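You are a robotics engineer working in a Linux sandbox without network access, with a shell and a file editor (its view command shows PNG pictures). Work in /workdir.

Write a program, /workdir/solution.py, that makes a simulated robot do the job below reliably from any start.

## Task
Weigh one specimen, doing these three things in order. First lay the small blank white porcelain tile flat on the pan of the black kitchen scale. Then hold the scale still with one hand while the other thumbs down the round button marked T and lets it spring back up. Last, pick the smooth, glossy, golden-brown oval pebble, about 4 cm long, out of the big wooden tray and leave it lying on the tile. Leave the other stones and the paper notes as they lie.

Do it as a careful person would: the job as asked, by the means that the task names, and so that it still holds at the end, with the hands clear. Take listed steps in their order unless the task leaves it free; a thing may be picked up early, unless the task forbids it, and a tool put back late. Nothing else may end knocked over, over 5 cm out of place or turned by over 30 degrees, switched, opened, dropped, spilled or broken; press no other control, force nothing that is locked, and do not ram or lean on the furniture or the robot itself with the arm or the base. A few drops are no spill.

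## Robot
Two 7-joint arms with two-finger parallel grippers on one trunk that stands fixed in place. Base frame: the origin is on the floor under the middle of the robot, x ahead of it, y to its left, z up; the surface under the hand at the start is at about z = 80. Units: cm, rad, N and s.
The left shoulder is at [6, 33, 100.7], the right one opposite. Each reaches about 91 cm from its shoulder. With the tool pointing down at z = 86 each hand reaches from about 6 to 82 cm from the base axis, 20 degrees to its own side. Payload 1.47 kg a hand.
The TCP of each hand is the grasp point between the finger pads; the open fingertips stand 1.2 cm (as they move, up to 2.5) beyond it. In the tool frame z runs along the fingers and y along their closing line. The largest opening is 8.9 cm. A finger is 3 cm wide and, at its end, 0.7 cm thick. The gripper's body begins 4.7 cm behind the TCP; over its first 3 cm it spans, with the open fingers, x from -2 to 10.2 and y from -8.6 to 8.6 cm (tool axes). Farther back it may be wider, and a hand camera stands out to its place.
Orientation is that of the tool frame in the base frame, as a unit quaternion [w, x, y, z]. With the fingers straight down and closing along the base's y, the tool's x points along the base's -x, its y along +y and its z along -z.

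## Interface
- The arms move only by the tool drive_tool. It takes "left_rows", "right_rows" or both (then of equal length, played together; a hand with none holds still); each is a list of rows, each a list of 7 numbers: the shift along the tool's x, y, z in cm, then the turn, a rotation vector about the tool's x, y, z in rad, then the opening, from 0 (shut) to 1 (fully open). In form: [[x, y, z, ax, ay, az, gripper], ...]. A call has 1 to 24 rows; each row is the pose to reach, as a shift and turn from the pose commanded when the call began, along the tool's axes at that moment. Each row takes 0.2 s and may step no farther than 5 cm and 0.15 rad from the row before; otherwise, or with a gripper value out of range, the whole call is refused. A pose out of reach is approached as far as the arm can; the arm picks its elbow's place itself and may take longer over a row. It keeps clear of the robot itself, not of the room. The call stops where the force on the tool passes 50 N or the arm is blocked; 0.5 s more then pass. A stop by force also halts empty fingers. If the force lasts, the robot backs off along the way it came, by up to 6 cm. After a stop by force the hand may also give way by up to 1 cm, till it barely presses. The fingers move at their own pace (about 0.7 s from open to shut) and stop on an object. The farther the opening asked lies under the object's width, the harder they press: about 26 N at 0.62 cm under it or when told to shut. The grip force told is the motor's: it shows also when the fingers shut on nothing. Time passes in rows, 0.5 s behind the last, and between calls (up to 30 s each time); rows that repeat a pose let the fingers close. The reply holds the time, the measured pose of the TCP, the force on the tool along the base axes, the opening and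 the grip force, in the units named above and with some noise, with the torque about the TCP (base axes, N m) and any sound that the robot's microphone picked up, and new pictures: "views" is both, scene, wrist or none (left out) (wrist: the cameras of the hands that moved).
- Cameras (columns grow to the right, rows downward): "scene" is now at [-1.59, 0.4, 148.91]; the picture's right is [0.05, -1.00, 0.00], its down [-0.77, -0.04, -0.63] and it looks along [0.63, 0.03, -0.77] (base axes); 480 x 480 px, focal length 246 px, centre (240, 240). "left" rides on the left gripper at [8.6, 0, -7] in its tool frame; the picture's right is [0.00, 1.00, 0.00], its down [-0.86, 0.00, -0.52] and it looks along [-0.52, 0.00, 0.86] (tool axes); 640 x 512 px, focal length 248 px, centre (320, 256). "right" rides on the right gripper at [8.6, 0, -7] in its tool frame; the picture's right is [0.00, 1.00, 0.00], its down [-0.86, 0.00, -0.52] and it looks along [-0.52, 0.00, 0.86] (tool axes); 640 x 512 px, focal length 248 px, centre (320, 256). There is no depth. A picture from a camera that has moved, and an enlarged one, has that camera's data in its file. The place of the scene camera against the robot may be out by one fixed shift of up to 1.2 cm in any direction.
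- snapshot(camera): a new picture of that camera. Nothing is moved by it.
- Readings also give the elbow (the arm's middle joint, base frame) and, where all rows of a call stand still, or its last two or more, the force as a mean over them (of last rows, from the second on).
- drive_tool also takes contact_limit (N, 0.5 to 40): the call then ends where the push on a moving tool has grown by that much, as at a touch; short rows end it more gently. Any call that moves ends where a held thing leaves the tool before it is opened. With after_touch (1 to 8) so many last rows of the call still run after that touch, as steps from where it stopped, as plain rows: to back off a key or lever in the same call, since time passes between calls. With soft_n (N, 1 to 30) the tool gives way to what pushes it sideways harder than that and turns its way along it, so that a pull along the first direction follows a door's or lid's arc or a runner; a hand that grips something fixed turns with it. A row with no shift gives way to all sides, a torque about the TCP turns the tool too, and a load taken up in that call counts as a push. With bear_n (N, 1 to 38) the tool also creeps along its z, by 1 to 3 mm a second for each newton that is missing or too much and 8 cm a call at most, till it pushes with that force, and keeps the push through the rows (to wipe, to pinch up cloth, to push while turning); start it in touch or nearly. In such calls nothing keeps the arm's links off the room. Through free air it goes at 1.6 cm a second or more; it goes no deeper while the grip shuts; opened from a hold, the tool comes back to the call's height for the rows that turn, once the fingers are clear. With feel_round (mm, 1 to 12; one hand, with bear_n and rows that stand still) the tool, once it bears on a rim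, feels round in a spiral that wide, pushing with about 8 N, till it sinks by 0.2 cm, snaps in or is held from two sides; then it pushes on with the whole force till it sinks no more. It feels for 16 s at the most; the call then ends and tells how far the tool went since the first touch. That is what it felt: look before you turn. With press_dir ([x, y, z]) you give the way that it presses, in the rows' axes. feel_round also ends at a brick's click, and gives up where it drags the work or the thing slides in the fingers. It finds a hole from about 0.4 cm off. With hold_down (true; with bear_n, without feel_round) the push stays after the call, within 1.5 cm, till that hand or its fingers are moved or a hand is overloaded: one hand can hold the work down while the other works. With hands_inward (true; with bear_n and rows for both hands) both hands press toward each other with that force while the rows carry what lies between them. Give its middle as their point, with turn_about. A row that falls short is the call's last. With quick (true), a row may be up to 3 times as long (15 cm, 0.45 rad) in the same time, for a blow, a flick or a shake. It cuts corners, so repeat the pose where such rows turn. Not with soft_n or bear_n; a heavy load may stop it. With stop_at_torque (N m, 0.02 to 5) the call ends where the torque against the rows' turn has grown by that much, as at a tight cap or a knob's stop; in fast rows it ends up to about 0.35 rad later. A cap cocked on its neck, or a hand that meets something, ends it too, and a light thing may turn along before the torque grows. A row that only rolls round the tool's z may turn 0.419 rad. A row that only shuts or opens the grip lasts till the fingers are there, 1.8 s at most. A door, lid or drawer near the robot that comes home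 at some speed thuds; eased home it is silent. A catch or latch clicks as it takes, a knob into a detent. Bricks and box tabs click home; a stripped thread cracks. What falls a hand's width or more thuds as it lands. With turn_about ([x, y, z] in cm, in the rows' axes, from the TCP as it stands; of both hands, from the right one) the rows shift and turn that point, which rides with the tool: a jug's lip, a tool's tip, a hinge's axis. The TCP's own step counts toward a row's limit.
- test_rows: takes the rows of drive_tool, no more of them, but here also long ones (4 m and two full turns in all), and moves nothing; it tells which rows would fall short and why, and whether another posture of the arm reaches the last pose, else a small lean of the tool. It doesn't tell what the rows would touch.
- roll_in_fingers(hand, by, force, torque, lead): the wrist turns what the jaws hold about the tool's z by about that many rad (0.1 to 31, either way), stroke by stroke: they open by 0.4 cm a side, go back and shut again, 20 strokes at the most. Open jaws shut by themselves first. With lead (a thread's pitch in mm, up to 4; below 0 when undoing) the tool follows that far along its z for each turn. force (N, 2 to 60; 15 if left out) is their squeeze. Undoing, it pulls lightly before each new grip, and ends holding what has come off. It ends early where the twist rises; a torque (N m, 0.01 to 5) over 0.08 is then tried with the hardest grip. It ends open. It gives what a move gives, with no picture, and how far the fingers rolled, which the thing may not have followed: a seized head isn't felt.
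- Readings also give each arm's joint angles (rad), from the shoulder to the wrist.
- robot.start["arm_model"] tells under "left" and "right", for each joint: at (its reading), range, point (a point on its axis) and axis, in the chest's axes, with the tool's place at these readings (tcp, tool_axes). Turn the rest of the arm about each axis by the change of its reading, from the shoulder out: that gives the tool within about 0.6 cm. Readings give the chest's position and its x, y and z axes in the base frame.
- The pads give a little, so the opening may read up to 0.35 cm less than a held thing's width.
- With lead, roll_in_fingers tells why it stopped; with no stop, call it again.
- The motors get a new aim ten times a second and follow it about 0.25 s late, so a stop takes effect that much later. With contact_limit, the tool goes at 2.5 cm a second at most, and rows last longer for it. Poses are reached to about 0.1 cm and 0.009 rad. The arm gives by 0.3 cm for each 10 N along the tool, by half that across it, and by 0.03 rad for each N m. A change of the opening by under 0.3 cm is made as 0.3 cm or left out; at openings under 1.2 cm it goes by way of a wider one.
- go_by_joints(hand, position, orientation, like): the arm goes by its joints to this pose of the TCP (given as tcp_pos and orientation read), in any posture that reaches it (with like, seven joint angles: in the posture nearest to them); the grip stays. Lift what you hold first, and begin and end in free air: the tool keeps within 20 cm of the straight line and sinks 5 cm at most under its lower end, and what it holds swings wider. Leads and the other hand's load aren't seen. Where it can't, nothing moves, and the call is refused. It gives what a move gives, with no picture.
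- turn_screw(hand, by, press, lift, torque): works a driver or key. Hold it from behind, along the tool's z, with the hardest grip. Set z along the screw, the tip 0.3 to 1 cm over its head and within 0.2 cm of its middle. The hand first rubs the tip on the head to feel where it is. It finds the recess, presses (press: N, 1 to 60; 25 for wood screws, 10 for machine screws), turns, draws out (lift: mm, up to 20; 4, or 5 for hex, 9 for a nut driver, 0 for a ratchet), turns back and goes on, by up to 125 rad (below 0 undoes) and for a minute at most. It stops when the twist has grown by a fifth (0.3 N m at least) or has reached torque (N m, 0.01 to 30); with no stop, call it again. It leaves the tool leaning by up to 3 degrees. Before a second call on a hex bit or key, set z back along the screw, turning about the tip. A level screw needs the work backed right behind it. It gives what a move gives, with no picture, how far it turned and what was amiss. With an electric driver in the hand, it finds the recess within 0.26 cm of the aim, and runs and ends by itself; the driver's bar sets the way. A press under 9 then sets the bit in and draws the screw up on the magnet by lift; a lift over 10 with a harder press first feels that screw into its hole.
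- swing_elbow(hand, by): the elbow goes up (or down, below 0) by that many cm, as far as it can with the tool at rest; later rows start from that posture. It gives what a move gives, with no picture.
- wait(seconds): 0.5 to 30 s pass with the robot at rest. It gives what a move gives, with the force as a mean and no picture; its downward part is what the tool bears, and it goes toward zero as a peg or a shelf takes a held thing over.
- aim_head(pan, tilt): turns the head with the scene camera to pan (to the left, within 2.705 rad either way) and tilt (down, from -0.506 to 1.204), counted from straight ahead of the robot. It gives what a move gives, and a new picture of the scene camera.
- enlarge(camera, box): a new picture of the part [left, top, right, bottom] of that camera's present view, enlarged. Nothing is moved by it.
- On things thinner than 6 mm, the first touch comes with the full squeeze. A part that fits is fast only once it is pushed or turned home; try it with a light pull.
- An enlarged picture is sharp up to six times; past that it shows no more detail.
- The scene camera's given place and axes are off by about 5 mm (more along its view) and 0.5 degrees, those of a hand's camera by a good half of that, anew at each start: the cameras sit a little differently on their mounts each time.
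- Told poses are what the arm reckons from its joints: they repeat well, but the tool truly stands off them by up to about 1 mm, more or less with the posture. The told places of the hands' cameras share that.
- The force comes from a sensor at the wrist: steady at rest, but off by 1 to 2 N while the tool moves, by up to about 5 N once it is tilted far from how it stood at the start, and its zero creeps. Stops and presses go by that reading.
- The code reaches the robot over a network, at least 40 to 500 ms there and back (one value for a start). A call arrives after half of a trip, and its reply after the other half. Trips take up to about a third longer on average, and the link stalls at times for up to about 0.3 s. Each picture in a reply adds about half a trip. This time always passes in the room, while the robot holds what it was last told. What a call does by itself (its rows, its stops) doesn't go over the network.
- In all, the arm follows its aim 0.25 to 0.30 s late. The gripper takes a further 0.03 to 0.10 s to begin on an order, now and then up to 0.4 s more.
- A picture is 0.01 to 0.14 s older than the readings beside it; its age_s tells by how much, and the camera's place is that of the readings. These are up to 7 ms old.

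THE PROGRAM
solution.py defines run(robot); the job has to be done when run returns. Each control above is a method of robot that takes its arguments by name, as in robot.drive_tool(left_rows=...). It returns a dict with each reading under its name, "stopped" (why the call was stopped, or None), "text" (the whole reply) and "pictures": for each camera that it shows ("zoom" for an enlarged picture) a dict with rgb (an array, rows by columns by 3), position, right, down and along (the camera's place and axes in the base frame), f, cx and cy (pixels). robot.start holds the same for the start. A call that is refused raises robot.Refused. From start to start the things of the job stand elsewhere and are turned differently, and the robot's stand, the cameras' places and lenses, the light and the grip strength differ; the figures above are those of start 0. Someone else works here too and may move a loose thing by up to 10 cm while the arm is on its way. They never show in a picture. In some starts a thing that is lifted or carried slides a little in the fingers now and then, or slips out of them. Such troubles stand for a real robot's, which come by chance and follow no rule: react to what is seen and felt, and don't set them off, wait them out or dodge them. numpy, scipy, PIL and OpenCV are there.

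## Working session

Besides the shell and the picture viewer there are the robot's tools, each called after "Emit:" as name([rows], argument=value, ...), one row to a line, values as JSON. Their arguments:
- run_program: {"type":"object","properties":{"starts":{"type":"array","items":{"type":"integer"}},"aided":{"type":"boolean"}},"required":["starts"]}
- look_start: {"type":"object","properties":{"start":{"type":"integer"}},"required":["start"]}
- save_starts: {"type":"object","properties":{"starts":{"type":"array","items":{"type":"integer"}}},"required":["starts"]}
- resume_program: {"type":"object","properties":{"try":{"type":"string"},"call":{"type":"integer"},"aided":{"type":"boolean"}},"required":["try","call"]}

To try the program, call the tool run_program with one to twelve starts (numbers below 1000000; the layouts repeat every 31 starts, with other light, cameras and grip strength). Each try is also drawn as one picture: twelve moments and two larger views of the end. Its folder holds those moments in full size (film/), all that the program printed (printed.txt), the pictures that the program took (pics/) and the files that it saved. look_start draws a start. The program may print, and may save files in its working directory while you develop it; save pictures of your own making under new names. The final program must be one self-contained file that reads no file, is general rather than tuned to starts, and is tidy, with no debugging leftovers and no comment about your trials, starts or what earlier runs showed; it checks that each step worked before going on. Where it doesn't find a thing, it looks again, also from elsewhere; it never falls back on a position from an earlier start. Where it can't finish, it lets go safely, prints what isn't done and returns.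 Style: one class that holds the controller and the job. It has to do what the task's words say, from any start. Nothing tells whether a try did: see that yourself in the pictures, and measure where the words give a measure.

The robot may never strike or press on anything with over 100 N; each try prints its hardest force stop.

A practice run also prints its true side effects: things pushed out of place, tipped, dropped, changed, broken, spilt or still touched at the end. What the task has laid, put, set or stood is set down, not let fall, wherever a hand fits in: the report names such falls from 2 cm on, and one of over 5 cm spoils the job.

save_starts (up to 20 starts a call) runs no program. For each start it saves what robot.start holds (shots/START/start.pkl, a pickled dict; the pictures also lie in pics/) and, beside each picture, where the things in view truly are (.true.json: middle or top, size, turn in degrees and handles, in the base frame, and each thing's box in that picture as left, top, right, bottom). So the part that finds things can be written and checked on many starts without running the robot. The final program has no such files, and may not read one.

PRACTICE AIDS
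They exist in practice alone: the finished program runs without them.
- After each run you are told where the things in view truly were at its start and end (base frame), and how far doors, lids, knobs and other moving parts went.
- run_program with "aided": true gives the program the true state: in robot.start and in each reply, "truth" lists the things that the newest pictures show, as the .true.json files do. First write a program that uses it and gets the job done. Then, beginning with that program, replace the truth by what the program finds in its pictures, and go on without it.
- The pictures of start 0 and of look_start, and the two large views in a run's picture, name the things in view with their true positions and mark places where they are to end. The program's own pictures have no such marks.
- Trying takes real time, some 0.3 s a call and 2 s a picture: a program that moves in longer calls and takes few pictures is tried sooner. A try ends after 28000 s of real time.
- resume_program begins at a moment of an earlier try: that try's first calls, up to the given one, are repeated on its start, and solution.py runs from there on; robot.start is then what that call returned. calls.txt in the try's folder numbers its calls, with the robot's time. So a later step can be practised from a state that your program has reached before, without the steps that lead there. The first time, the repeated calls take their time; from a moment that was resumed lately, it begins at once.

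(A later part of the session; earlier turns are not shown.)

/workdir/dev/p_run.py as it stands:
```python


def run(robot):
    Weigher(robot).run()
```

View /workdir/runs/009_start11/film.png

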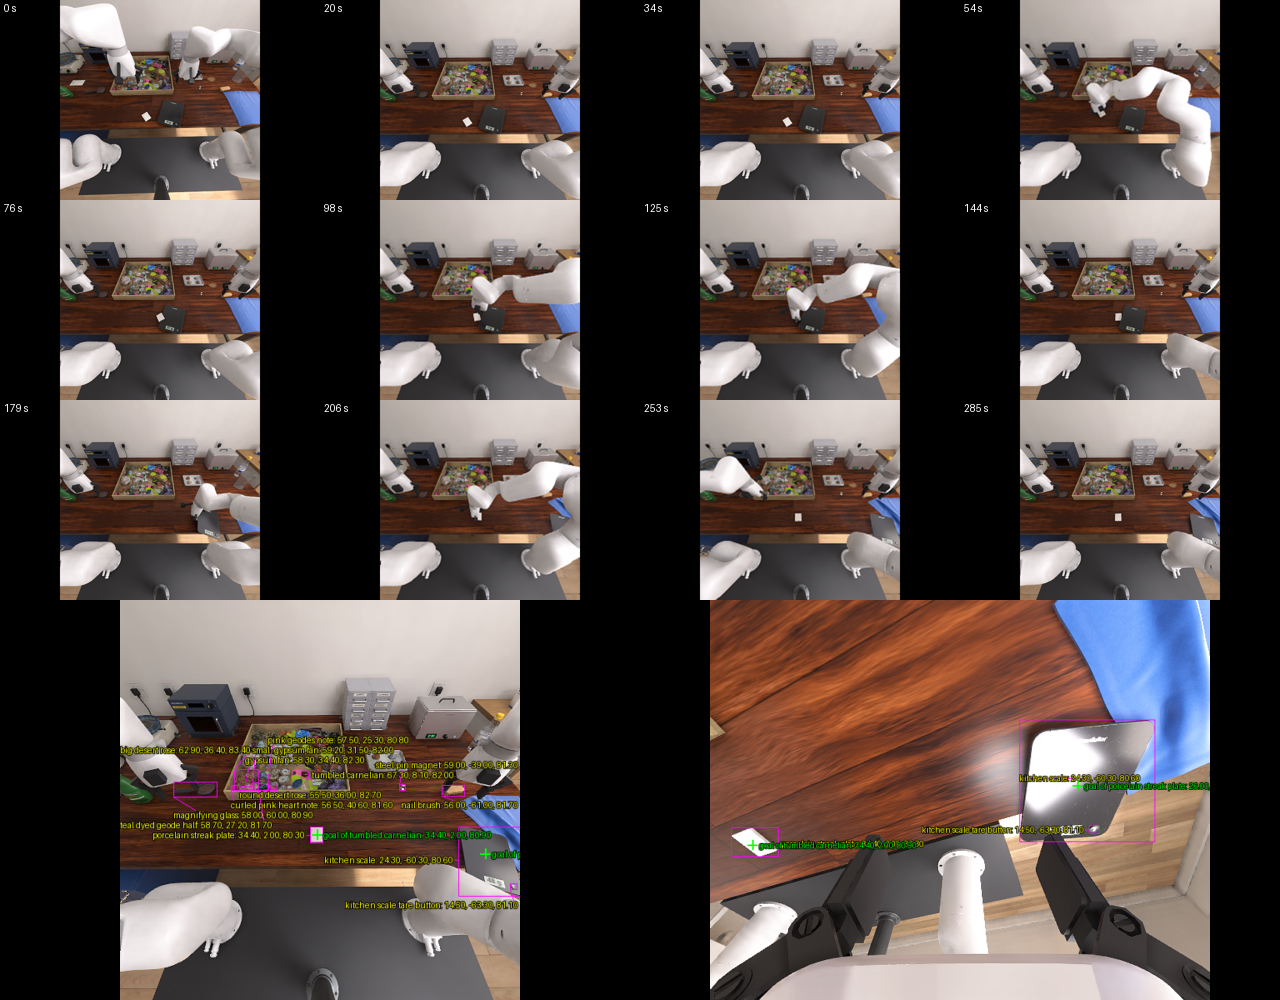

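```bash
cd /workdir/dev; wc -l p_*.py; cat build.sh; cat p_head.py p_move.py
```

```text
  107 p_aid.py
  169 p_head.py
  440 p_job.py
  134 p_move.py
  111 p_peb.py
    4 p_run.py
  298 p_see.py
 1263 total
#!/bin/bash
# usage: build.sh final | dev | cheat ["DROPS={...};EXTRA=True"]
cd /workdir/dev
cat p_head.py p_move.py p_see.py p_peb.py p_job.py > core.py
case $1 in
 final) cat core.py p_run.py > ../solution.py;;
 dev) (cat core.py; echo "CHEAT=False;DROPS={};EXTRA=False;SEED=0"; echo "$2"; cat p_aid.py) > ../solution.py;;
 cheat) (cat core.py; echo "CHEAT=True;DROPS={};EXTRA=False;SEED=0"; echo "$2"; cat p_aid.py) > ../solution.py;;
esac
python3 -m py_compile ../solution.py && echo built $1
"""Weigh a pebble: tile on the scale's pan, tare with two hands, pebble on the tile.

Lengths are in cm and angles in rad. A tool pose is [x, y, z, heading, pitch, roll]:
heading is the direction of the hand's camera side, and a positive pitch raises that side.
A thing's place is [x, y, z, yaw], with z at its middle (for the scale and the tray: its top).
"""
import cv2
import numpy as np
from scipy.optimize import minimize
from scipy.spatial.transform import Rotation

PI = np.pi


class Weigher:
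    HANDS = ("left", "right")

    # The robot.
    MAX_OPENING = 8.9
    FINGER_HALF_WIDTH = 1.5
    FINGER_THICKNESS = 0.7
    TIP_REACH = ((0.0, 2.7, 3.6, 5.0, 6.2, 7.1, 8.9), (2.45, 2.54, 2.46, 2.28, 2.08, 1.86, 1.23))
    UP = np.array([0, 0, 1.0, 0, 0, 0])
    PARK = {"left": (38.0, 45.0, 103.0), "right": (38.0, -45.0, 103.0)}

    # The things. Points on the scale are given in its own axes, the display at -y.
    TABLE = 80.0
    WORK_AREA = ((15.0, 110.0), (-65.0, 65.0))
    TABLE_SPOTS = ((42, 0), (42, 26), (42, -26), (42, 50), (42, -50), (64, -28))
    SCALE_SIZE = (17.0, 22.0)
    SCALE_TOP = TABLE + 1.8
    PAN, PAN_SIZE = (0.0, 1.8), (14.6, 14.0)
    DISPLAY, DISPLAY_SIZE = (0.0, -8.6), (6.1, 2.55)
    BUTTON, BUTTON_TOP = (5.6, -8.6), SCALE_TOP + 0.3
    HOLD_SPOT = (-6.0, -9.0)
    TILE_SIZE = (6.5, 5.0, 0.6)
    PEBBLE_RADII = (1.9, 1.5, 1.15)
    TRAY_SIZE = (55.0, 55.0)
    TRAY_FLOOR, TRAY_RIM = TABLE + 0.8, TABLE + 6.3

    def __init__(self, robot):
        self.robot = robot
        self.now = robot.start
        self.arms = {hand: {key: np.array(value, float) for key, value in model.items()}
                     for hand, model in robot.start["arm_model"].items()}
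        self.opening = {hand: self.MAX_OPENING for hand in self.HANDS}
        self.mount_error = {hand: np.zeros(3) for hand in self.HANDS}
        self.head_error = np.zeros(3)
        self.scale = self.tray = self.tile = self.pebble = None
        self.bare_table = None
        self.look_alikes, self.failed_grips = [], []
        self.presses = self.done = 0

    # ------------------------------------------------------------------ geometry

    @staticmethod
    def wrap(angle):
        return (angle + PI) % (2 * PI) - PI

    @staticmethod
    def axes_of(poses):
        """Tool axes (as columns) of one pose or of many."""
        poses = np.asarray(poses, float)
        angles = poses[..., 3:6] * [1, -1, 1] + [0, 0, PI]
        return Rotation.from_euler("ZYX", angles).as_matrix()

    @staticmethod
    def to_room(place, points):
        """Points in a thing's own x and y, in the base frame at that thing's height."""
        points = np.asarray(points, float)
        c, s = np.cos(place[3]), np.sin(place[3])
        x, y = points[..., 0], points[..., 1]
        return np.stack([place[0] + c * x - s * y, place[1] + s * x + c * y, place[2] + 0 * x], -1)

    @staticmethod
    def to_own(place, points):
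        points = np.asarray(points, float)
        c, s = np.cos(place[3]), np.sin(place[3])
        x, y = points[..., 0] - place[0], points[..., 1] - place[1]
        return np.stack([c * x + s * y, c * y - s * x], -1)

    @staticmethod
    def apart(a, b):
        """Level distance between two places."""
        return np.linalg.norm(np.asarray(a)[..., :2] - np.asarray(b)[..., :2], axis=-1)

    def outside(self, place, size, points):
        """How far points lie outside a rectangle (below 0: inside)."""
        return (np.abs(self.to_own(place, points)) - np.array(size[:2]) / 2).max(-1)

    def tip_reach(self, opening):
        return float(np.interp(opening, *self.TIP_REACH))

    def backed_off(self, poses, distance):
        """The poses drawn back along the fingers."""
        poses = np.array(poses, float)
        poses[..., :3] -= distance * self.axes_of(poses)[..., 2]
        return poses

    @staticmethod
    def at_height(poses, z):
        poses = np.array(poses, float)
        poses[..., 2] = z
        return poses

    # ------------------------------------------------------------------ arm model

    def bearing(self, hand, poses):
        shoulder = self.arms[hand]["point"][0]
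        return np.arctan2(poses[..., 1] - shoulder[1], poses[..., 0] - shoulder[0])

    def twist(self, hand, poses):
        """The hand's heading against its arm; the last joint ends near half a turn of it."""
        return self.wrap(poses[..., 3] - self.bearing(hand, poses))

    def links(self, hand, joints):
        """For rows of joint angles: the joints' points and axes, the TCP and the tool's axes."""
        arm, count = self.arms[hand], len(joints)
        turn = np.tile(np.eye(3), (count, 1, 1))
        shift = np.tile(np.array(self.now["chest position"], float), (count, 1))
        points, axes = [], []
        for point, axis, angle in zip(arm["point"], arm["axis"], (joints - arm["at"]).T):
            points.append(turn @ point + shift)
            axes.append(turn @ axis)
            turn = turn @ Rotation.from_rotvec(np.outer(angle, axis)).as_matrix()
            shift = points[-1] - turn @ point
        return np.stack(points, 1), np.stack(axes, 1), turn @ arm["tcp"] + shift, turn @ arm["tool_axes"].T

    def solve(self, hand, poses):
        """Elbow-up joint angles for the poses, and which of them are reached with room to spare."""
        arm, poses = self.arms[hand], np.atleast_2d(poses)
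        wanted = self.axes_of(poses)
        joints = np.tile([0.0, 0.3, 0.0, 1.8, 0.0, 1.0, 0.0], (len(poses), 1))
        joints[:, 0] = self.bearing(hand, poses) * np.sign(arm["axis"][0, 2])
        joints[:, 6] = self.twist(hand, poses) * np.sign(arm["axis"][6, 2])
        low, high = arm["range"][:, 0] + 0.35, arm["range"][:, 1] - 0.35
        low[3], high[3] = 0.85, 2.9
        freedom = np.array([1, 1, 0.3, 1, 1, 1, 1])
        for _ in range(16):
            points, axes, tcp, tool = self.links(hand, joints)
            error = np.hstack([(poses[:, :3] - tcp) / 30,
                               Rotation.from_matrix(wanted @ tool.transpose(0, 2, 1)).as_rotvec()])
            slopes = np.concatenate([np.cross(axes, tcp[:, None] - points) / 30, axes], 2) * freedom[:, None]
            gram = slopes.transpose(0, 2, 1) @ slopes + 1e-3 * np.eye(6)
            change = (slopes @ np.linalg.solve(gram, error[..., None]))[..., 0] * freedom
            joints = np.clip(joints + np.clip(change, -0.4, 0.4), low, high)
        return joints, np.abs(error).max(1) < 0.004

    def arm_balls(self, hand, joints):
        """Balls that cover the arm and the hand: centres for each row of joint angles, and radii."""
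        points, _, tcp, tool = self.links(hand, joints)
        centres, radii = [], []
        for a, b, count, radius in ((1, 3, 5, 7.0), (3, 5, 7, 6.5), (5, 6, 3, 5.5)):
            for share in np.linspace(0, 1, count):
                centres.append(points[:, a] + share * (points[:, b] - points[:, a]))
                radii.append(radius)
        for x, y, z, radius in ((0, 0, -24, 5.5), (0, 0, -19, 5.0), (0, 0, -13, 4.5), (0, 3, -7.5, 3.7),
                                (0, -3, -7.5, 3.7), (0, 0, -2, 3.0), (0, 0, 1, 1.8), (8.6, 0, -7, 2.7),
                                (5.5, 0, -11, 2.0)):
            centres.append(tcp + tool @ np.array([x, y, z], float))
            radii.append(radius)
        return np.stack(centres, 1), np.array(radii)

    def headroom(self, poses):
        """Height of the hand's body and camera over the scale's level or over the tray's rim."""
        corners = [(x, y, -4.7) for x, width in ((-2.2, 7.0), (2.2, 7.0), (10.2, 1.7)) for y in (-width, 0, width)]
        points = poses[:, None, :3] + np.array(corners) @ self.axes_of(poses).transpose(0, 2, 1)
        ground = np.where(self.outside(self.tray, self.TRAY_SIZE, points) < 2.5, self.TRAY_RIM, self.SCALE_TOP + 1)
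        return (points[..., 2] - ground).min(1)

    # ------------------------------------------------------------------ moving

    def pose(self, hand):
        w, x, y, z = self.now[f"{hand}_orientation"]
        heading, pitch, roll = Rotation.from_quat([x, y, z, w]).as_euler("ZYX")
        return np.array([*self.now[f"{hand}_tcp_pos"], heading, -pitch, self.wrap(roll - PI)])

    def joints(self, hand):
        return np.array(self.now[f"{hand}_joint angles"], float)

    def width(self, hand):
        return self.now[f"{hand}_gripper_width"]

    def is_at(self, hand, goal, tolerance=0.7):
        offset = self.pose(hand) - goal
        return np.linalg.norm(offset[:3]) < tolerance and np.abs(self.wrap(offset[3:])).max() < 0.1 * tolerance

    def drive(self, hand, poses, **options):
        """One call of drive_tool through the poses."""
        start = self.pose(hand)
        axes = self.axes_of(start)
        shifts = (poses[:, :3] - start[:3]) @ axes
        turns = Rotation.from_matrix(axes.T @ self.axes_of(poses)).as_rotvec()
        grip = np.full((len(poses), 1), min(1.0, self.opening[hand] / self.MAX_OPENING))
        self.now = self.robot.drive_tool(**{f"{hand}_rows": np.hstack([shifts, turns, grip]).tolist()}, **options)

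    def move(self, hand, *goals, step=4.0, **options):
        """Go through the goals in straight lines, turning the way that the wrist allows."""
        corners = np.array([self.pose(hand), *goals])
        twists = self.twist(hand, corners)
        last_joint = self.joints(hand)[6] * np.sign(self.arms[hand]["axis"][6, 2])
        twists[0] = last_joint + self.wrap(twists[0] - last_joint)
        corners[:, 3] = twists + self.bearing(hand, corners)
        legs = np.diff(corners, axis=0)
        effort = np.maximum(np.linalg.norm(legs[:, :3], axis=1) / step, np.linalg.norm(legs[:, 3:], axis=1) / 0.12)
        effort = np.concatenate([[0], np.cumsum(effort + 1e-6)])
        count = int(np.ceil(effort[-1])) + 1
        paces = np.ones(count)
        paces[[0, -1]] = 0.5
        marks = np.cumsum(paces) / paces.sum() * effort[-1]
        rows = np.stack([np.interp(marks, effort, column) for column in corners.T], 1)
        rows = np.vstack([rows, rows[-1]])
        for part in np.array_split(rows, int(np.ceil(len(rows) / 22))):
            self.drive(hand, part, **options)
            if self.now["stopped"] or not self.is_at(hand, part[-1]):
                return False
        return True

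    def touch(self, hand, goal, force, step=0.2):
        """Go slowly toward the goal; tell whether something was met on the way."""
        self.move(hand, goal, step=step, contact_limit=force)
        return bool(self.now["stopped"])

    def set_opening(self, hand, opening):
        self.opening[hand] = opening
        if abs(self.width(hand) - opening) > 0.3:
            self.drive(hand, np.tile(self.pose(hand), (4, 1)))

    def travel(self, hand, goal):
        """Bring an empty hand to a pose, by way of free air unless it is close by."""
        start = self.pose(hand)
        if self.is_at(hand, goal, 0.25):
            return True
        across = np.linalg.norm((goal - start)[:2])
        if across < 5 and np.abs(self.wrap((goal - start)[3:])).max() < 0.35:
            return self.move(hand, goal, step=3.0)
        level = self.TRAY_RIM + 8
        above = self.at_height(goal, max(goal[2], level))
        if self.move(hand, self.at_height(start, max(start[2], level)), above, goal):
            return True
        return self.move_by_joints(hand, above) and self.move(hand, goal)

    def move_by_joints(self, hand, goal):
        """Go to a pose in free air and take up the elbow-up posture there."""
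        start = self.pose(hand)
        if start[2] < self.TRAY_RIM + 8:
            self.move(hand, self.at_height(start, self.TRAY_RIM + 8))
        x, y, z, w = Rotation.from_matrix(self.axes_of(goal)).as_quat()
        try:
            self.now = self.robot.go_by_joints(hand=hand, position=goal[:3].tolist(), orientation=[w, x, y, z],
                                               like=self.solve(hand, goal)[0][0].tolist())
        except self.robot.Refused:
            return False
        return self.is_at(hand, goal)

    def park_pose(self, hand):
        pose = np.array([*self.PARK[hand], 0, 0, 0])
        pose[3] = self.bearing(hand, pose)
        return pose

    def park(self, *hands):
        for hand in hands:
            pose = self.park_pose(hand)
            if not self.is_at(hand, pose):
                self.travel(hand, pose)
                if abs(self.joints(hand)[2]) > 0.7:
                    self.move_by_joints(hand, pose)

    def other(self, hand):
        return self.HANDS[hand == "left"]

    def strain(self, hand, poses):
        """A cost of reaching each pose from where the hand is; infinite where it can't."""
        joints, reached = self.solve(hand, poses)
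        twists = self.twist(hand, poses)
        cost = (2 * np.clip(1.15 - joints[:, 3], 0, None) + 2 * np.clip(joints[:, 3] - 2.6, 0, None)
                + 2 * np.clip(0.35 - joints[:, 5], 0, None) + 0.04 * twists ** 2
                + 0.15 * np.abs(twists - self.twist(hand, self.pose(hand)))
                + 0.01 * np.linalg.norm(poses[:, :3] - self.pose(hand)[:3], axis=1))
        return np.where(reached, cost, np.inf)

    def easiest(self, poses, costs):
        """The hand and the pose that cost the least, strain included; None if none is reached."""
        totals = np.array([self.strain(hand, poses) + costs for hand in self.HANDS])
        which, best = np.unravel_index(np.argmin(totals), totals.shape)
        return (self.HANDS[which], poses[best]) if np.isfinite(totals[which, best]) else None

    def looks(self, point, distance, count=3):
        """Pictures of a point by a hand that points at it from that far, each from a new side."""
        poses = np.array([[*point[:3], heading, pitch, 0] for heading in np.arange(24) * PI / 12
                          for pitch in (-0.2, 0, 0.2, 0.4, 0.6, 0.8, 1.0)])
        poses = self.backed_off(poses, distance)
        costs = 2 * np.abs(poses[:, 4] - 0.2) + np.where(self.headroom(poses) > 6, 0, np.inf)
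        for _ in range(count):
            choice = self.easiest(poses, costs)
            if choice is None:
                return
            hand, pose = choice
            self.park(self.other(hand))
            self.opening[hand] = self.MAX_OPENING
            self.travel(hand, pose)
            yield [self.picture(hand)]
            costs[np.abs(self.wrap(poses[:, 3] - pose[3])) < 1.2] = np.inf
```

```bash
cd /workdir/dev; cat p_see.py
```

```text
    # ------------------------------------------------------------------ pictures

    @staticmethod
    def project(view, points):
        """Pixel coordinates and depth of points in the base frame."""
        rays = np.asarray(points, float) - view["position"]
        depth = rays @ view["along"]
        safe = np.maximum(depth, 1e-3)
        return np.stack([view["cx"] - 0.5 + view["f"] * (rays @ view["right"]) / safe,
                         view["cy"] - 0.5 + view["f"] * (rays @ view["down"]) / safe], -1), depth

    @staticmethod
    def ramp(values, zero, one):
        return np.clip((values - zero) / (one - zero), 0, 1).astype(np.float32)

    def picture(self, camera, box=None):
        """A new picture, with a mask of the pixels that the robot doesn't hide."""
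        reply = self.robot.enlarge(camera=camera, box=box) if box else self.robot.snapshot(camera=camera)
        view = dict(reply["pictures"]["zoom" if box else camera], camera=camera)
        if camera == "scene":
            view["position"] = view["position"] + self.head_error
        hulls = []
        for hand in self.HANDS:
            if hand == camera:
                pose = self.pose(hand)
                view["position"] = view["position"] + self.axes_of(pose) @ self.mount_error[hand]
                hulls += [pose[:3] + part @ self.axes_of(pose).T for part in self.hand_parts(hand)]
            else:
                centres, radii = self.arm_balls(hand, self.joints(hand)[None])
                spokes = np.array([(x, y, z) for x in (-1, 0, 1) for y in (-1, 0, 1) for z in (-1, 0, 1) if x or y or z])
                spokes = spokes / np.linalg.norm(spokes, axis=1, keepdims=True)
                hulls += [centre + 1.15 * radius * spokes for centre, radius in zip(centres[0], radii)]
        view["clear"] = np.ones(view["rgb"].shape[:2], np.uint8)
        return self.masked(view, hulls)

    def masked(self, view, hulls):
        """The view with the pixels that these convex bodies cover marked as hidden."""
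        for hull in hulls:
            pixels, depth = self.project(view, hull)
            if depth.min() > 1:
                cv2.fillConvexPoly(view["clear"], cv2.convexHull(np.round(pixels).astype(np.int32)), 0)
        return view

    def hand_parts(self, hand):
        """Corners, in tool axes, of the parts of a hand that its own camera sees."""
        half = self.width(hand) / 2
        tip = self.tip_reach(2 * half) + 0.1
        parts = [[(x, y, z) for x in (-2, 2.6) for y in (-8, 8) for z in (-4.3, -7)]]
        for side in (-1, 1):
            finger_tip, knuckle, root = (
                [(x, side * (half + y), z) for x in (-depth, depth) for y in (inner, outer)]
                for depth, inner, outer, z in ((1.65, -0.15, 0.9, tip), (1.8, -0.15, 1.6, tip - 3.7), (2.2, -0.6, 4.8, -4.7)))
            parts += [finger_tip + knuckle, knuckle + root]
        if self.opening[hand] == 0 and half > 0.5:
            reach = max(1.9, 1.4 * half)
            parts.append([(x, y, z) for x in (-reach, reach) for y in (-half, half) for z in (0.5, tip + 0.5)])
        return [np.array(part, float) for part in parts]

    def zoom(self, view, point, span):
        """An enlarged picture of the view, about that many cm wide, around a point."""
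        (u, v), depth = self.project(view, point[:3])
        height, width = view["rgb"].shape[:2]
        share = np.clip(span * view["f"] / max(depth, 1) / height, 1 / 6, 1)
        left = np.clip(u - share * width / 2, 0, width * (1 - share))
        top = np.clip(v - share * height / 2, 0, height * (1 - share))
        return self.picture(view["camera"], [int(left), int(top), int(left + share * width), int(top + share * height)])

    @staticmethod
    def grid(size, detail):
        """Points that fill a rectangle about its middle, that many to the cm."""
        xs, ys = (np.arange(-int(side * detail / 2), int(side * detail / 2) + 1) / detail for side in size)
        return np.stack(np.meshgrid(xs, ys), -1)

    def top_view(self, views, place, size, detail):
        """The pictures laid onto a level rectangle: log colours, and where any picture shows it."""
        points = self.to_room(place, self.grid(size, detail))
        total = np.zeros(points.shape, np.float32)
        weight = np.zeros(points.shape[:2], np.float32)
        for view in views:
            pixels, depth = self.project(view, points)
            u, v = np.moveaxis(np.clip(pixels, -10, 5000).astype(np.float32), -1, 0)
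            shown = cv2.remap(view["clear"], u, v, cv2.INTER_NEAREST) * (depth > 1)
            if not shown.any():
                continue
            sharpness = view["f"] / np.median(depth[shown > 0])
            rgb = cv2.GaussianBlur(view["rgb"].astype(np.float32), (0, 0), max(0.3, 0.4 * sharpness / detail))
            total += cv2.remap(rgb, u, v, cv2.INTER_LINEAR, borderMode=cv2.BORDER_REPLICATE) * (shown * sharpness ** 3)[..., None]
            weight += shown * sharpness ** 3
        return np.log(total / np.maximum(weight, 1e-6)[..., None] + 8), weight > 0

    def patch(self, points, middle, size, detail):
        """A soft-edged rectangle over points in a thing's own axes."""
        return self.ramp(self.outside([*middle, 0, 0], size, points) * detail, 0.5, -0.5)

    @staticmethod
    def slopes(image, blur):
        """The steepness of a picture per pixel, and the direction of its edges as a doubled angle."""
        image = np.atleast_3d(cv2.GaussianBlur(image, (0, 0), blur))
        across, along = np.gradient(image, axis=(1, 0))
        direction = np.array([(across ** 2 - along ** 2).sum(-1), (2 * across * along).sum(-1)])
        square = (across ** 2 + along ** 2).sum(-1)
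        return np.sqrt(square), direction / (square + 1e-9)

    def edges(self, image, shown, zero, one):
        """Two maps of evidence for edges, which an outline's two weights turn into support for it."""
        steepness, direction = self.slopes(image, 0.8)
        return list(direction * self.ramp(steepness, zero, one) * cv2.erode(shown.astype(np.uint8), np.ones((5, 5))))

    def outline(self, shape, weight):
        steepness, direction = self.slopes(shape, 0.5)
        return list(weight * direction * steepness / steepness.sum())

    def match(self, views, window, span, detail, yaws, evidence, stencil, extent, count=1):
        """The best fits (score, place) of a stencil to maps of evidence, within span around the window's middle."""
        window = np.array([*window[:3], 0.0])
        size = np.broadcast_to(span, 2) + extent
        colours, shown = self.top_view(views, window, size, detail)
        layers = [(layer * shown).astype(np.float32) for layer in evidence(colours, shown, detail)]
        offsets, kernel = self.grid(size, detail), self.grid((extent, extent), detail)
        best, turn = np.full(shown.shape, -np.inf), np.zeros(shown.shape)
        for yaw in yaws:
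            weights = stencil(self.to_own([0, 0, 0, yaw], kernel), window + [0, 0, 0, yaw], detail)
            scores = sum(cv2.filter2D(layer, -1, weight, borderType=cv2.BORDER_CONSTANT)
                         for layer, weight in zip(layers, weights))
            turn[scores > best] = yaw
            best = np.maximum(best, scores)
        best[(np.abs(offsets) > np.broadcast_to(span, 2) / 2).any(-1)] = -np.inf
        fits = []
        for _ in range(count):
            peak = np.unravel_index(np.argmax(best), best.shape)
            fits.append((best[peak], window + [*offsets[peak], 0, turn[peak]]))
            best[np.linalg.norm(offsets - offsets[peak], axis=-1) < extent / 4] = -np.inf
        return fits

    @staticmethod
    def best_of(fits):
        return max(fits, key=lambda fit: fit[0])

    def work_window(self, near, span):
        """Middle and span of the area to search: around a place, or else the whole table."""
        if near is not None:
            return np.array(near[:2], float), span
        return np.mean(self.WORK_AREA, 1), np.ptp(self.WORK_AREA, axis=1)

    # ------------------------------------------------------------------ the hands' cameras

    def calibrate(self, hand):
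        """Find how the hand's camera really sits, from the outline of the open fingers."""
        view, pose = self.picture(hand), self.pose(hand)
        half, tip = self.width(hand) / 2, self.tip_reach(self.width(hand))
        outline = np.array([(1.5, 0.95, -1.6), (1.5, 0.72, 0), (1.5, 0.15, 0), (1.3, 0, -0.1), (-1.3, 0, -0.1), (-1.3, 0, -1.6)])
        points, normals, inner = [], [], []
        for side in (-1, 1):
            corners = pose[:3] + ((outline + [0, half, tip]) * [1, side, 1]) @ self.axes_of(pose).T
            inner.append(corners[[0, 2, 4, 5]].mean(0))
            for a, b in zip(corners[:-1], corners[1:]):
                du, dv = np.diff(self.project(view, [a, b])[0], axis=0)[0]
                for share in np.linspace(0.15, 0.85, 8):
                    points.append(a + share * (b - a))
                    normals.append(side * np.array([dv, -du]) / np.hypot(du, dv))
        points, normals = np.array(points), np.array(normals)
        colours = np.log(cv2.GaussianBlur(view["rgb"].astype(np.float32), (0, 0), 0.8) + 8)
        finger = np.median([colours[int(v) - 2:int(v) + 3, int(u) - 2:int(u) + 3]
                            for u, v in self.project(view, inner)[0]], axis=(0, 1, 2))
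        change = colours - finger
        tint = np.linalg.norm(change - change.mean(-1, keepdims=True), axis=-1)
        foreign = np.maximum(self.ramp(tint, 0.05, 0.3), self.ramp(change.mean(-1), 0.25, 0.9))

        def misfit(errors):
            pixels = self.project(view, points - np.atleast_2d(errors)[:, None] @ self.axes_of(pose).T)[0]
            inside, beyond = (cv2.remap(foreign, (pixels + 2.5 * way * normals).astype(np.float32), None, cv2.INTER_LINEAR)
                              for way in (1, -1))
            return (inside - beyond).mean(1)

        trials = np.stack(np.meshgrid(*[np.arange(-0.9, 0.91, 0.075)] * 3), -1).reshape(-1, 3)
        misfits = misfit(trials)
        if misfits.min() < -0.4:
            self.mount_error[hand] = trials[misfits < misfits.min() + 0.04].mean(0)

    # ------------------------------------------------------------------ the tray

    def tray_evidence(self, colours, shown, detail):
        return [1 - 2 * self.ramp(colours[..., 0] - colours[..., 1], 0.3, 0.5)]

    def tray_stencil(self, points, place, detail):
        depth, width = self.TRAY_SIZE
        front = self.patch(points, (-depth / 4, 0), (depth / 2, width + 4), detail)
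        around = self.patch(points, (-depth / 4 - 3, 0), (depth / 2 + 6, width + 16), detail) - front
        return [front / front.sum() - around / around.sum()]

    def find_tray(self, views):
        """The tray is the large box on the red-brown table; its front half is fitted."""
        middle, span = self.work_window(None, 0)
        score, place = self.match(views, [*middle, self.TABLE], span, 1, np.radians(np.arange(-45, 46, 3)),
                                  self.tray_evidence, self.tray_stencil, 98)[0]
        return self.at_height(place, self.TRAY_RIM) if score > 0.9 else None

    # ------------------------------------------------------------------ the scale

    def scale_evidence(self, colours, shown, detail):
        red, green, blue = np.moveaxis(colours, -1, 0)
        neutral = self.ramp(red - green, 0.4, 0.2) * self.ramp(blue - red, 0.7, 0.45)
        reach = 2 * int(2.5 * detail) + 1
        dark = cv2.morphologyEx(np.where(shown, green, 6).astype(np.float32), cv2.MORPH_OPEN, np.ones((reach, reach)))
        bright = self.ramp(green - dark, 0.35, 0.9) * self.ramp(red - green, 0.35, 0.2)
        glare = self.ramp(green, np.log(130), np.log(190))
        body = neutral * (2 - glare) - 1
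        return [body, 2 * bright - 1, *self.edges(np.dstack([red - green, 0.3 * green]), shown, 0.03, 0.1)]

    def scale_stencil(self, points, place, detail):
        body = self.patch(points, (0, 0), self.SCALE_SIZE, detail)
        rim = body - self.patch(points, (0, 0), np.subtract(self.SCALE_SIZE, 4), detail)
        around = self.patch(points, (0, 0), np.add(self.SCALE_SIZE, 4), detail) - body
        display = self.patch(points, self.DISPLAY, self.DISPLAY_SIZE, detail)
        frame = self.patch(points, self.DISPLAY, np.add(self.DISPLAY_SIZE, 1.8), detail) - display
        return [0.5 * body / body.sum() + 0.5 * rim / rim.sum() - around / around.sum(),
                0.5 * (display / display.sum() - frame / frame.sum()),
                *np.add(self.outline(body, 1.2), self.outline(display, 0.4))]

    def fit_scale(self, views, place, span):
        """Score and place of the scale, fitted finely close to a place."""
        yaws = place[3] + np.radians(np.arange(-4, 4.1, 0.67))
        return self.match(views, place, span, 8, yaws, self.scale_evidence, self.scale_stencil, 35)[0]

    def rough_scale(self, views, near, yaws):
        middle, span = self.work_window(near, 28)
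        return self.match(views, [*middle, self.SCALE_TOP], span, 2, yaws, self.scale_evidence, self.scale_stencil, 35)[0][1]

    def find_scale(self, views, near=None):
        """The scale is a dark grey slab with a bright display at one end."""
        rough = self.rough_scale(views, near, np.radians(np.arange(0, 360, 4)))
        score, place = self.best_of([self.fit_scale(views, rough + [0, 0, 0, turn], 2) for turn in (0, PI)])
        return place if score > 2.3 else None

    def shifted_scale(self, views):
        """Score and place of the best fit that a push could have taken the scale to."""
        return self.fit_scale(views, self.rough_scale(views, self.scale, self.scale[3] + np.radians(np.arange(-40, 41, 4))), 2)

    def scale_has_moved(self, view):
        """A close view shows only a part of the scale, so another place has to fit clearly better."""
        return self.shifted_scale([view])[0] > self.fit_scale([view], self.scale, 1)[0] + 0.35

    def reads_zero(self, views):
        """Whether the display shows two signs, the first a ring; None if it can't be seen."""
        place = [*self.to_room(self.scale, self.DISPLAY), self.scale[3]]
        colours, shown = self.top_view(views, place, np.subtract(self.DISPLAY_SIZE, 0.4), 30)
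        if not shown.all():
            return None
        grey = np.exp(colours[..., 1])
        ink = (grey < np.mean(np.percentile(grey, [3, 70])) * 1.05).astype(np.uint8)
        _, labels, boxes, _ = cv2.connectedComponentsWithStats(ink)
        signs = sorted((x, w, h, y, area) for x, y, w, h, area in boxes[1:] if area > 60 and w < 90 and h > 5)
        if len(signs) != 2:
            return False
        x, w, h, y, _ = signs[0]
        sign = ink[y:y + h, x:x + w]
        waist = sign[int(0.3 * h):int(0.7 * h)]
        return bool(w < 40 and not waist[:, w // 2].any() and waist[:, :w // 2].any(1).all() and waist[:, w // 2:].any(1).all())

    # ------------------------------------------------------------------ the tile

    def tile_evidence(self, colours, shown, detail):
        white = colours.min(-1)
        brightest = cv2.dilate(cv2.blur(white * shown, (detail, detail)), np.ones((7 * detail, 7 * detail)))
        level = np.maximum(brightest - 0.6, np.log(85))
        plain = self.ramp(colours.max(-1) - white, 0.42, 0.26)
        return [2 * plain * self.ramp(white - level, -0.2, 0.2) - 1, *self.edges(white, shown, 0.06, 0.16)]

    def tile_stencil(self, points, place, detail):
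        """The middle of the face counts little, since the pebble may lie on it."""
        face = self.patch(points, (0, 0), np.add(self.TILE_SIZE[:2], 0.1), detail)
        around = self.patch(points, (0, 0), np.add(self.TILE_SIZE[:2], 2.1), detail) - face
        border = face - 0.7 * self.patch(points, (0, 0), np.subtract(self.TILE_SIZE[:2], 1.8), detail)
        return [0.5 * (border / border.sum() - around / around.sum()), *self.outline(face, 1.0)]

    def best_tile(self, views, near):
        middle, span = self.work_window(near, 30)
        fit = self.tile_evidence, self.tile_stencil, 12
        display = self.to_room(self.scale, self.DISPLAY)
        fits = []
        for ground in (self.TABLE, self.SCALE_TOP):
            window = [*middle, ground + self.TILE_SIZE[2] / 2]
            for _, rough in self.match(views, window, span, 4, np.radians(np.arange(0, 180, 7.5)), *fit, count=3):
                if abs(self.outside(self.scale, self.SCALE_SIZE, rough)) < 1.5 or self.ground_at(rough) == ground:
                    fits += self.match(views, rough, 1.2, 10, rough[3] + np.radians(np.arange(-7, 7.1, 1)), *fit)
        return self.best_of([(score - 0.5 * (self.apart(place, display) < 2), place) for score, place in fits] + [(0, None)])

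    def find_tile(self, views, near=None):
        """The tile is a small, sharp-edged white rectangle on the table or on the scale."""
        score, place = self.best_tile(views, near)
        return place if score > 1.0 else None

    def ground_at(self, point, margin=0):
        """Height of what a small thing lies on at that point."""
        if self.outside(self.scale, self.SCALE_SIZE, point) < -margin:
            return self.SCALE_TOP
        return self.TRAY_FLOOR if self.outside(self.tray, self.TRAY_SIZE, point) < 0 else self.TABLE
```

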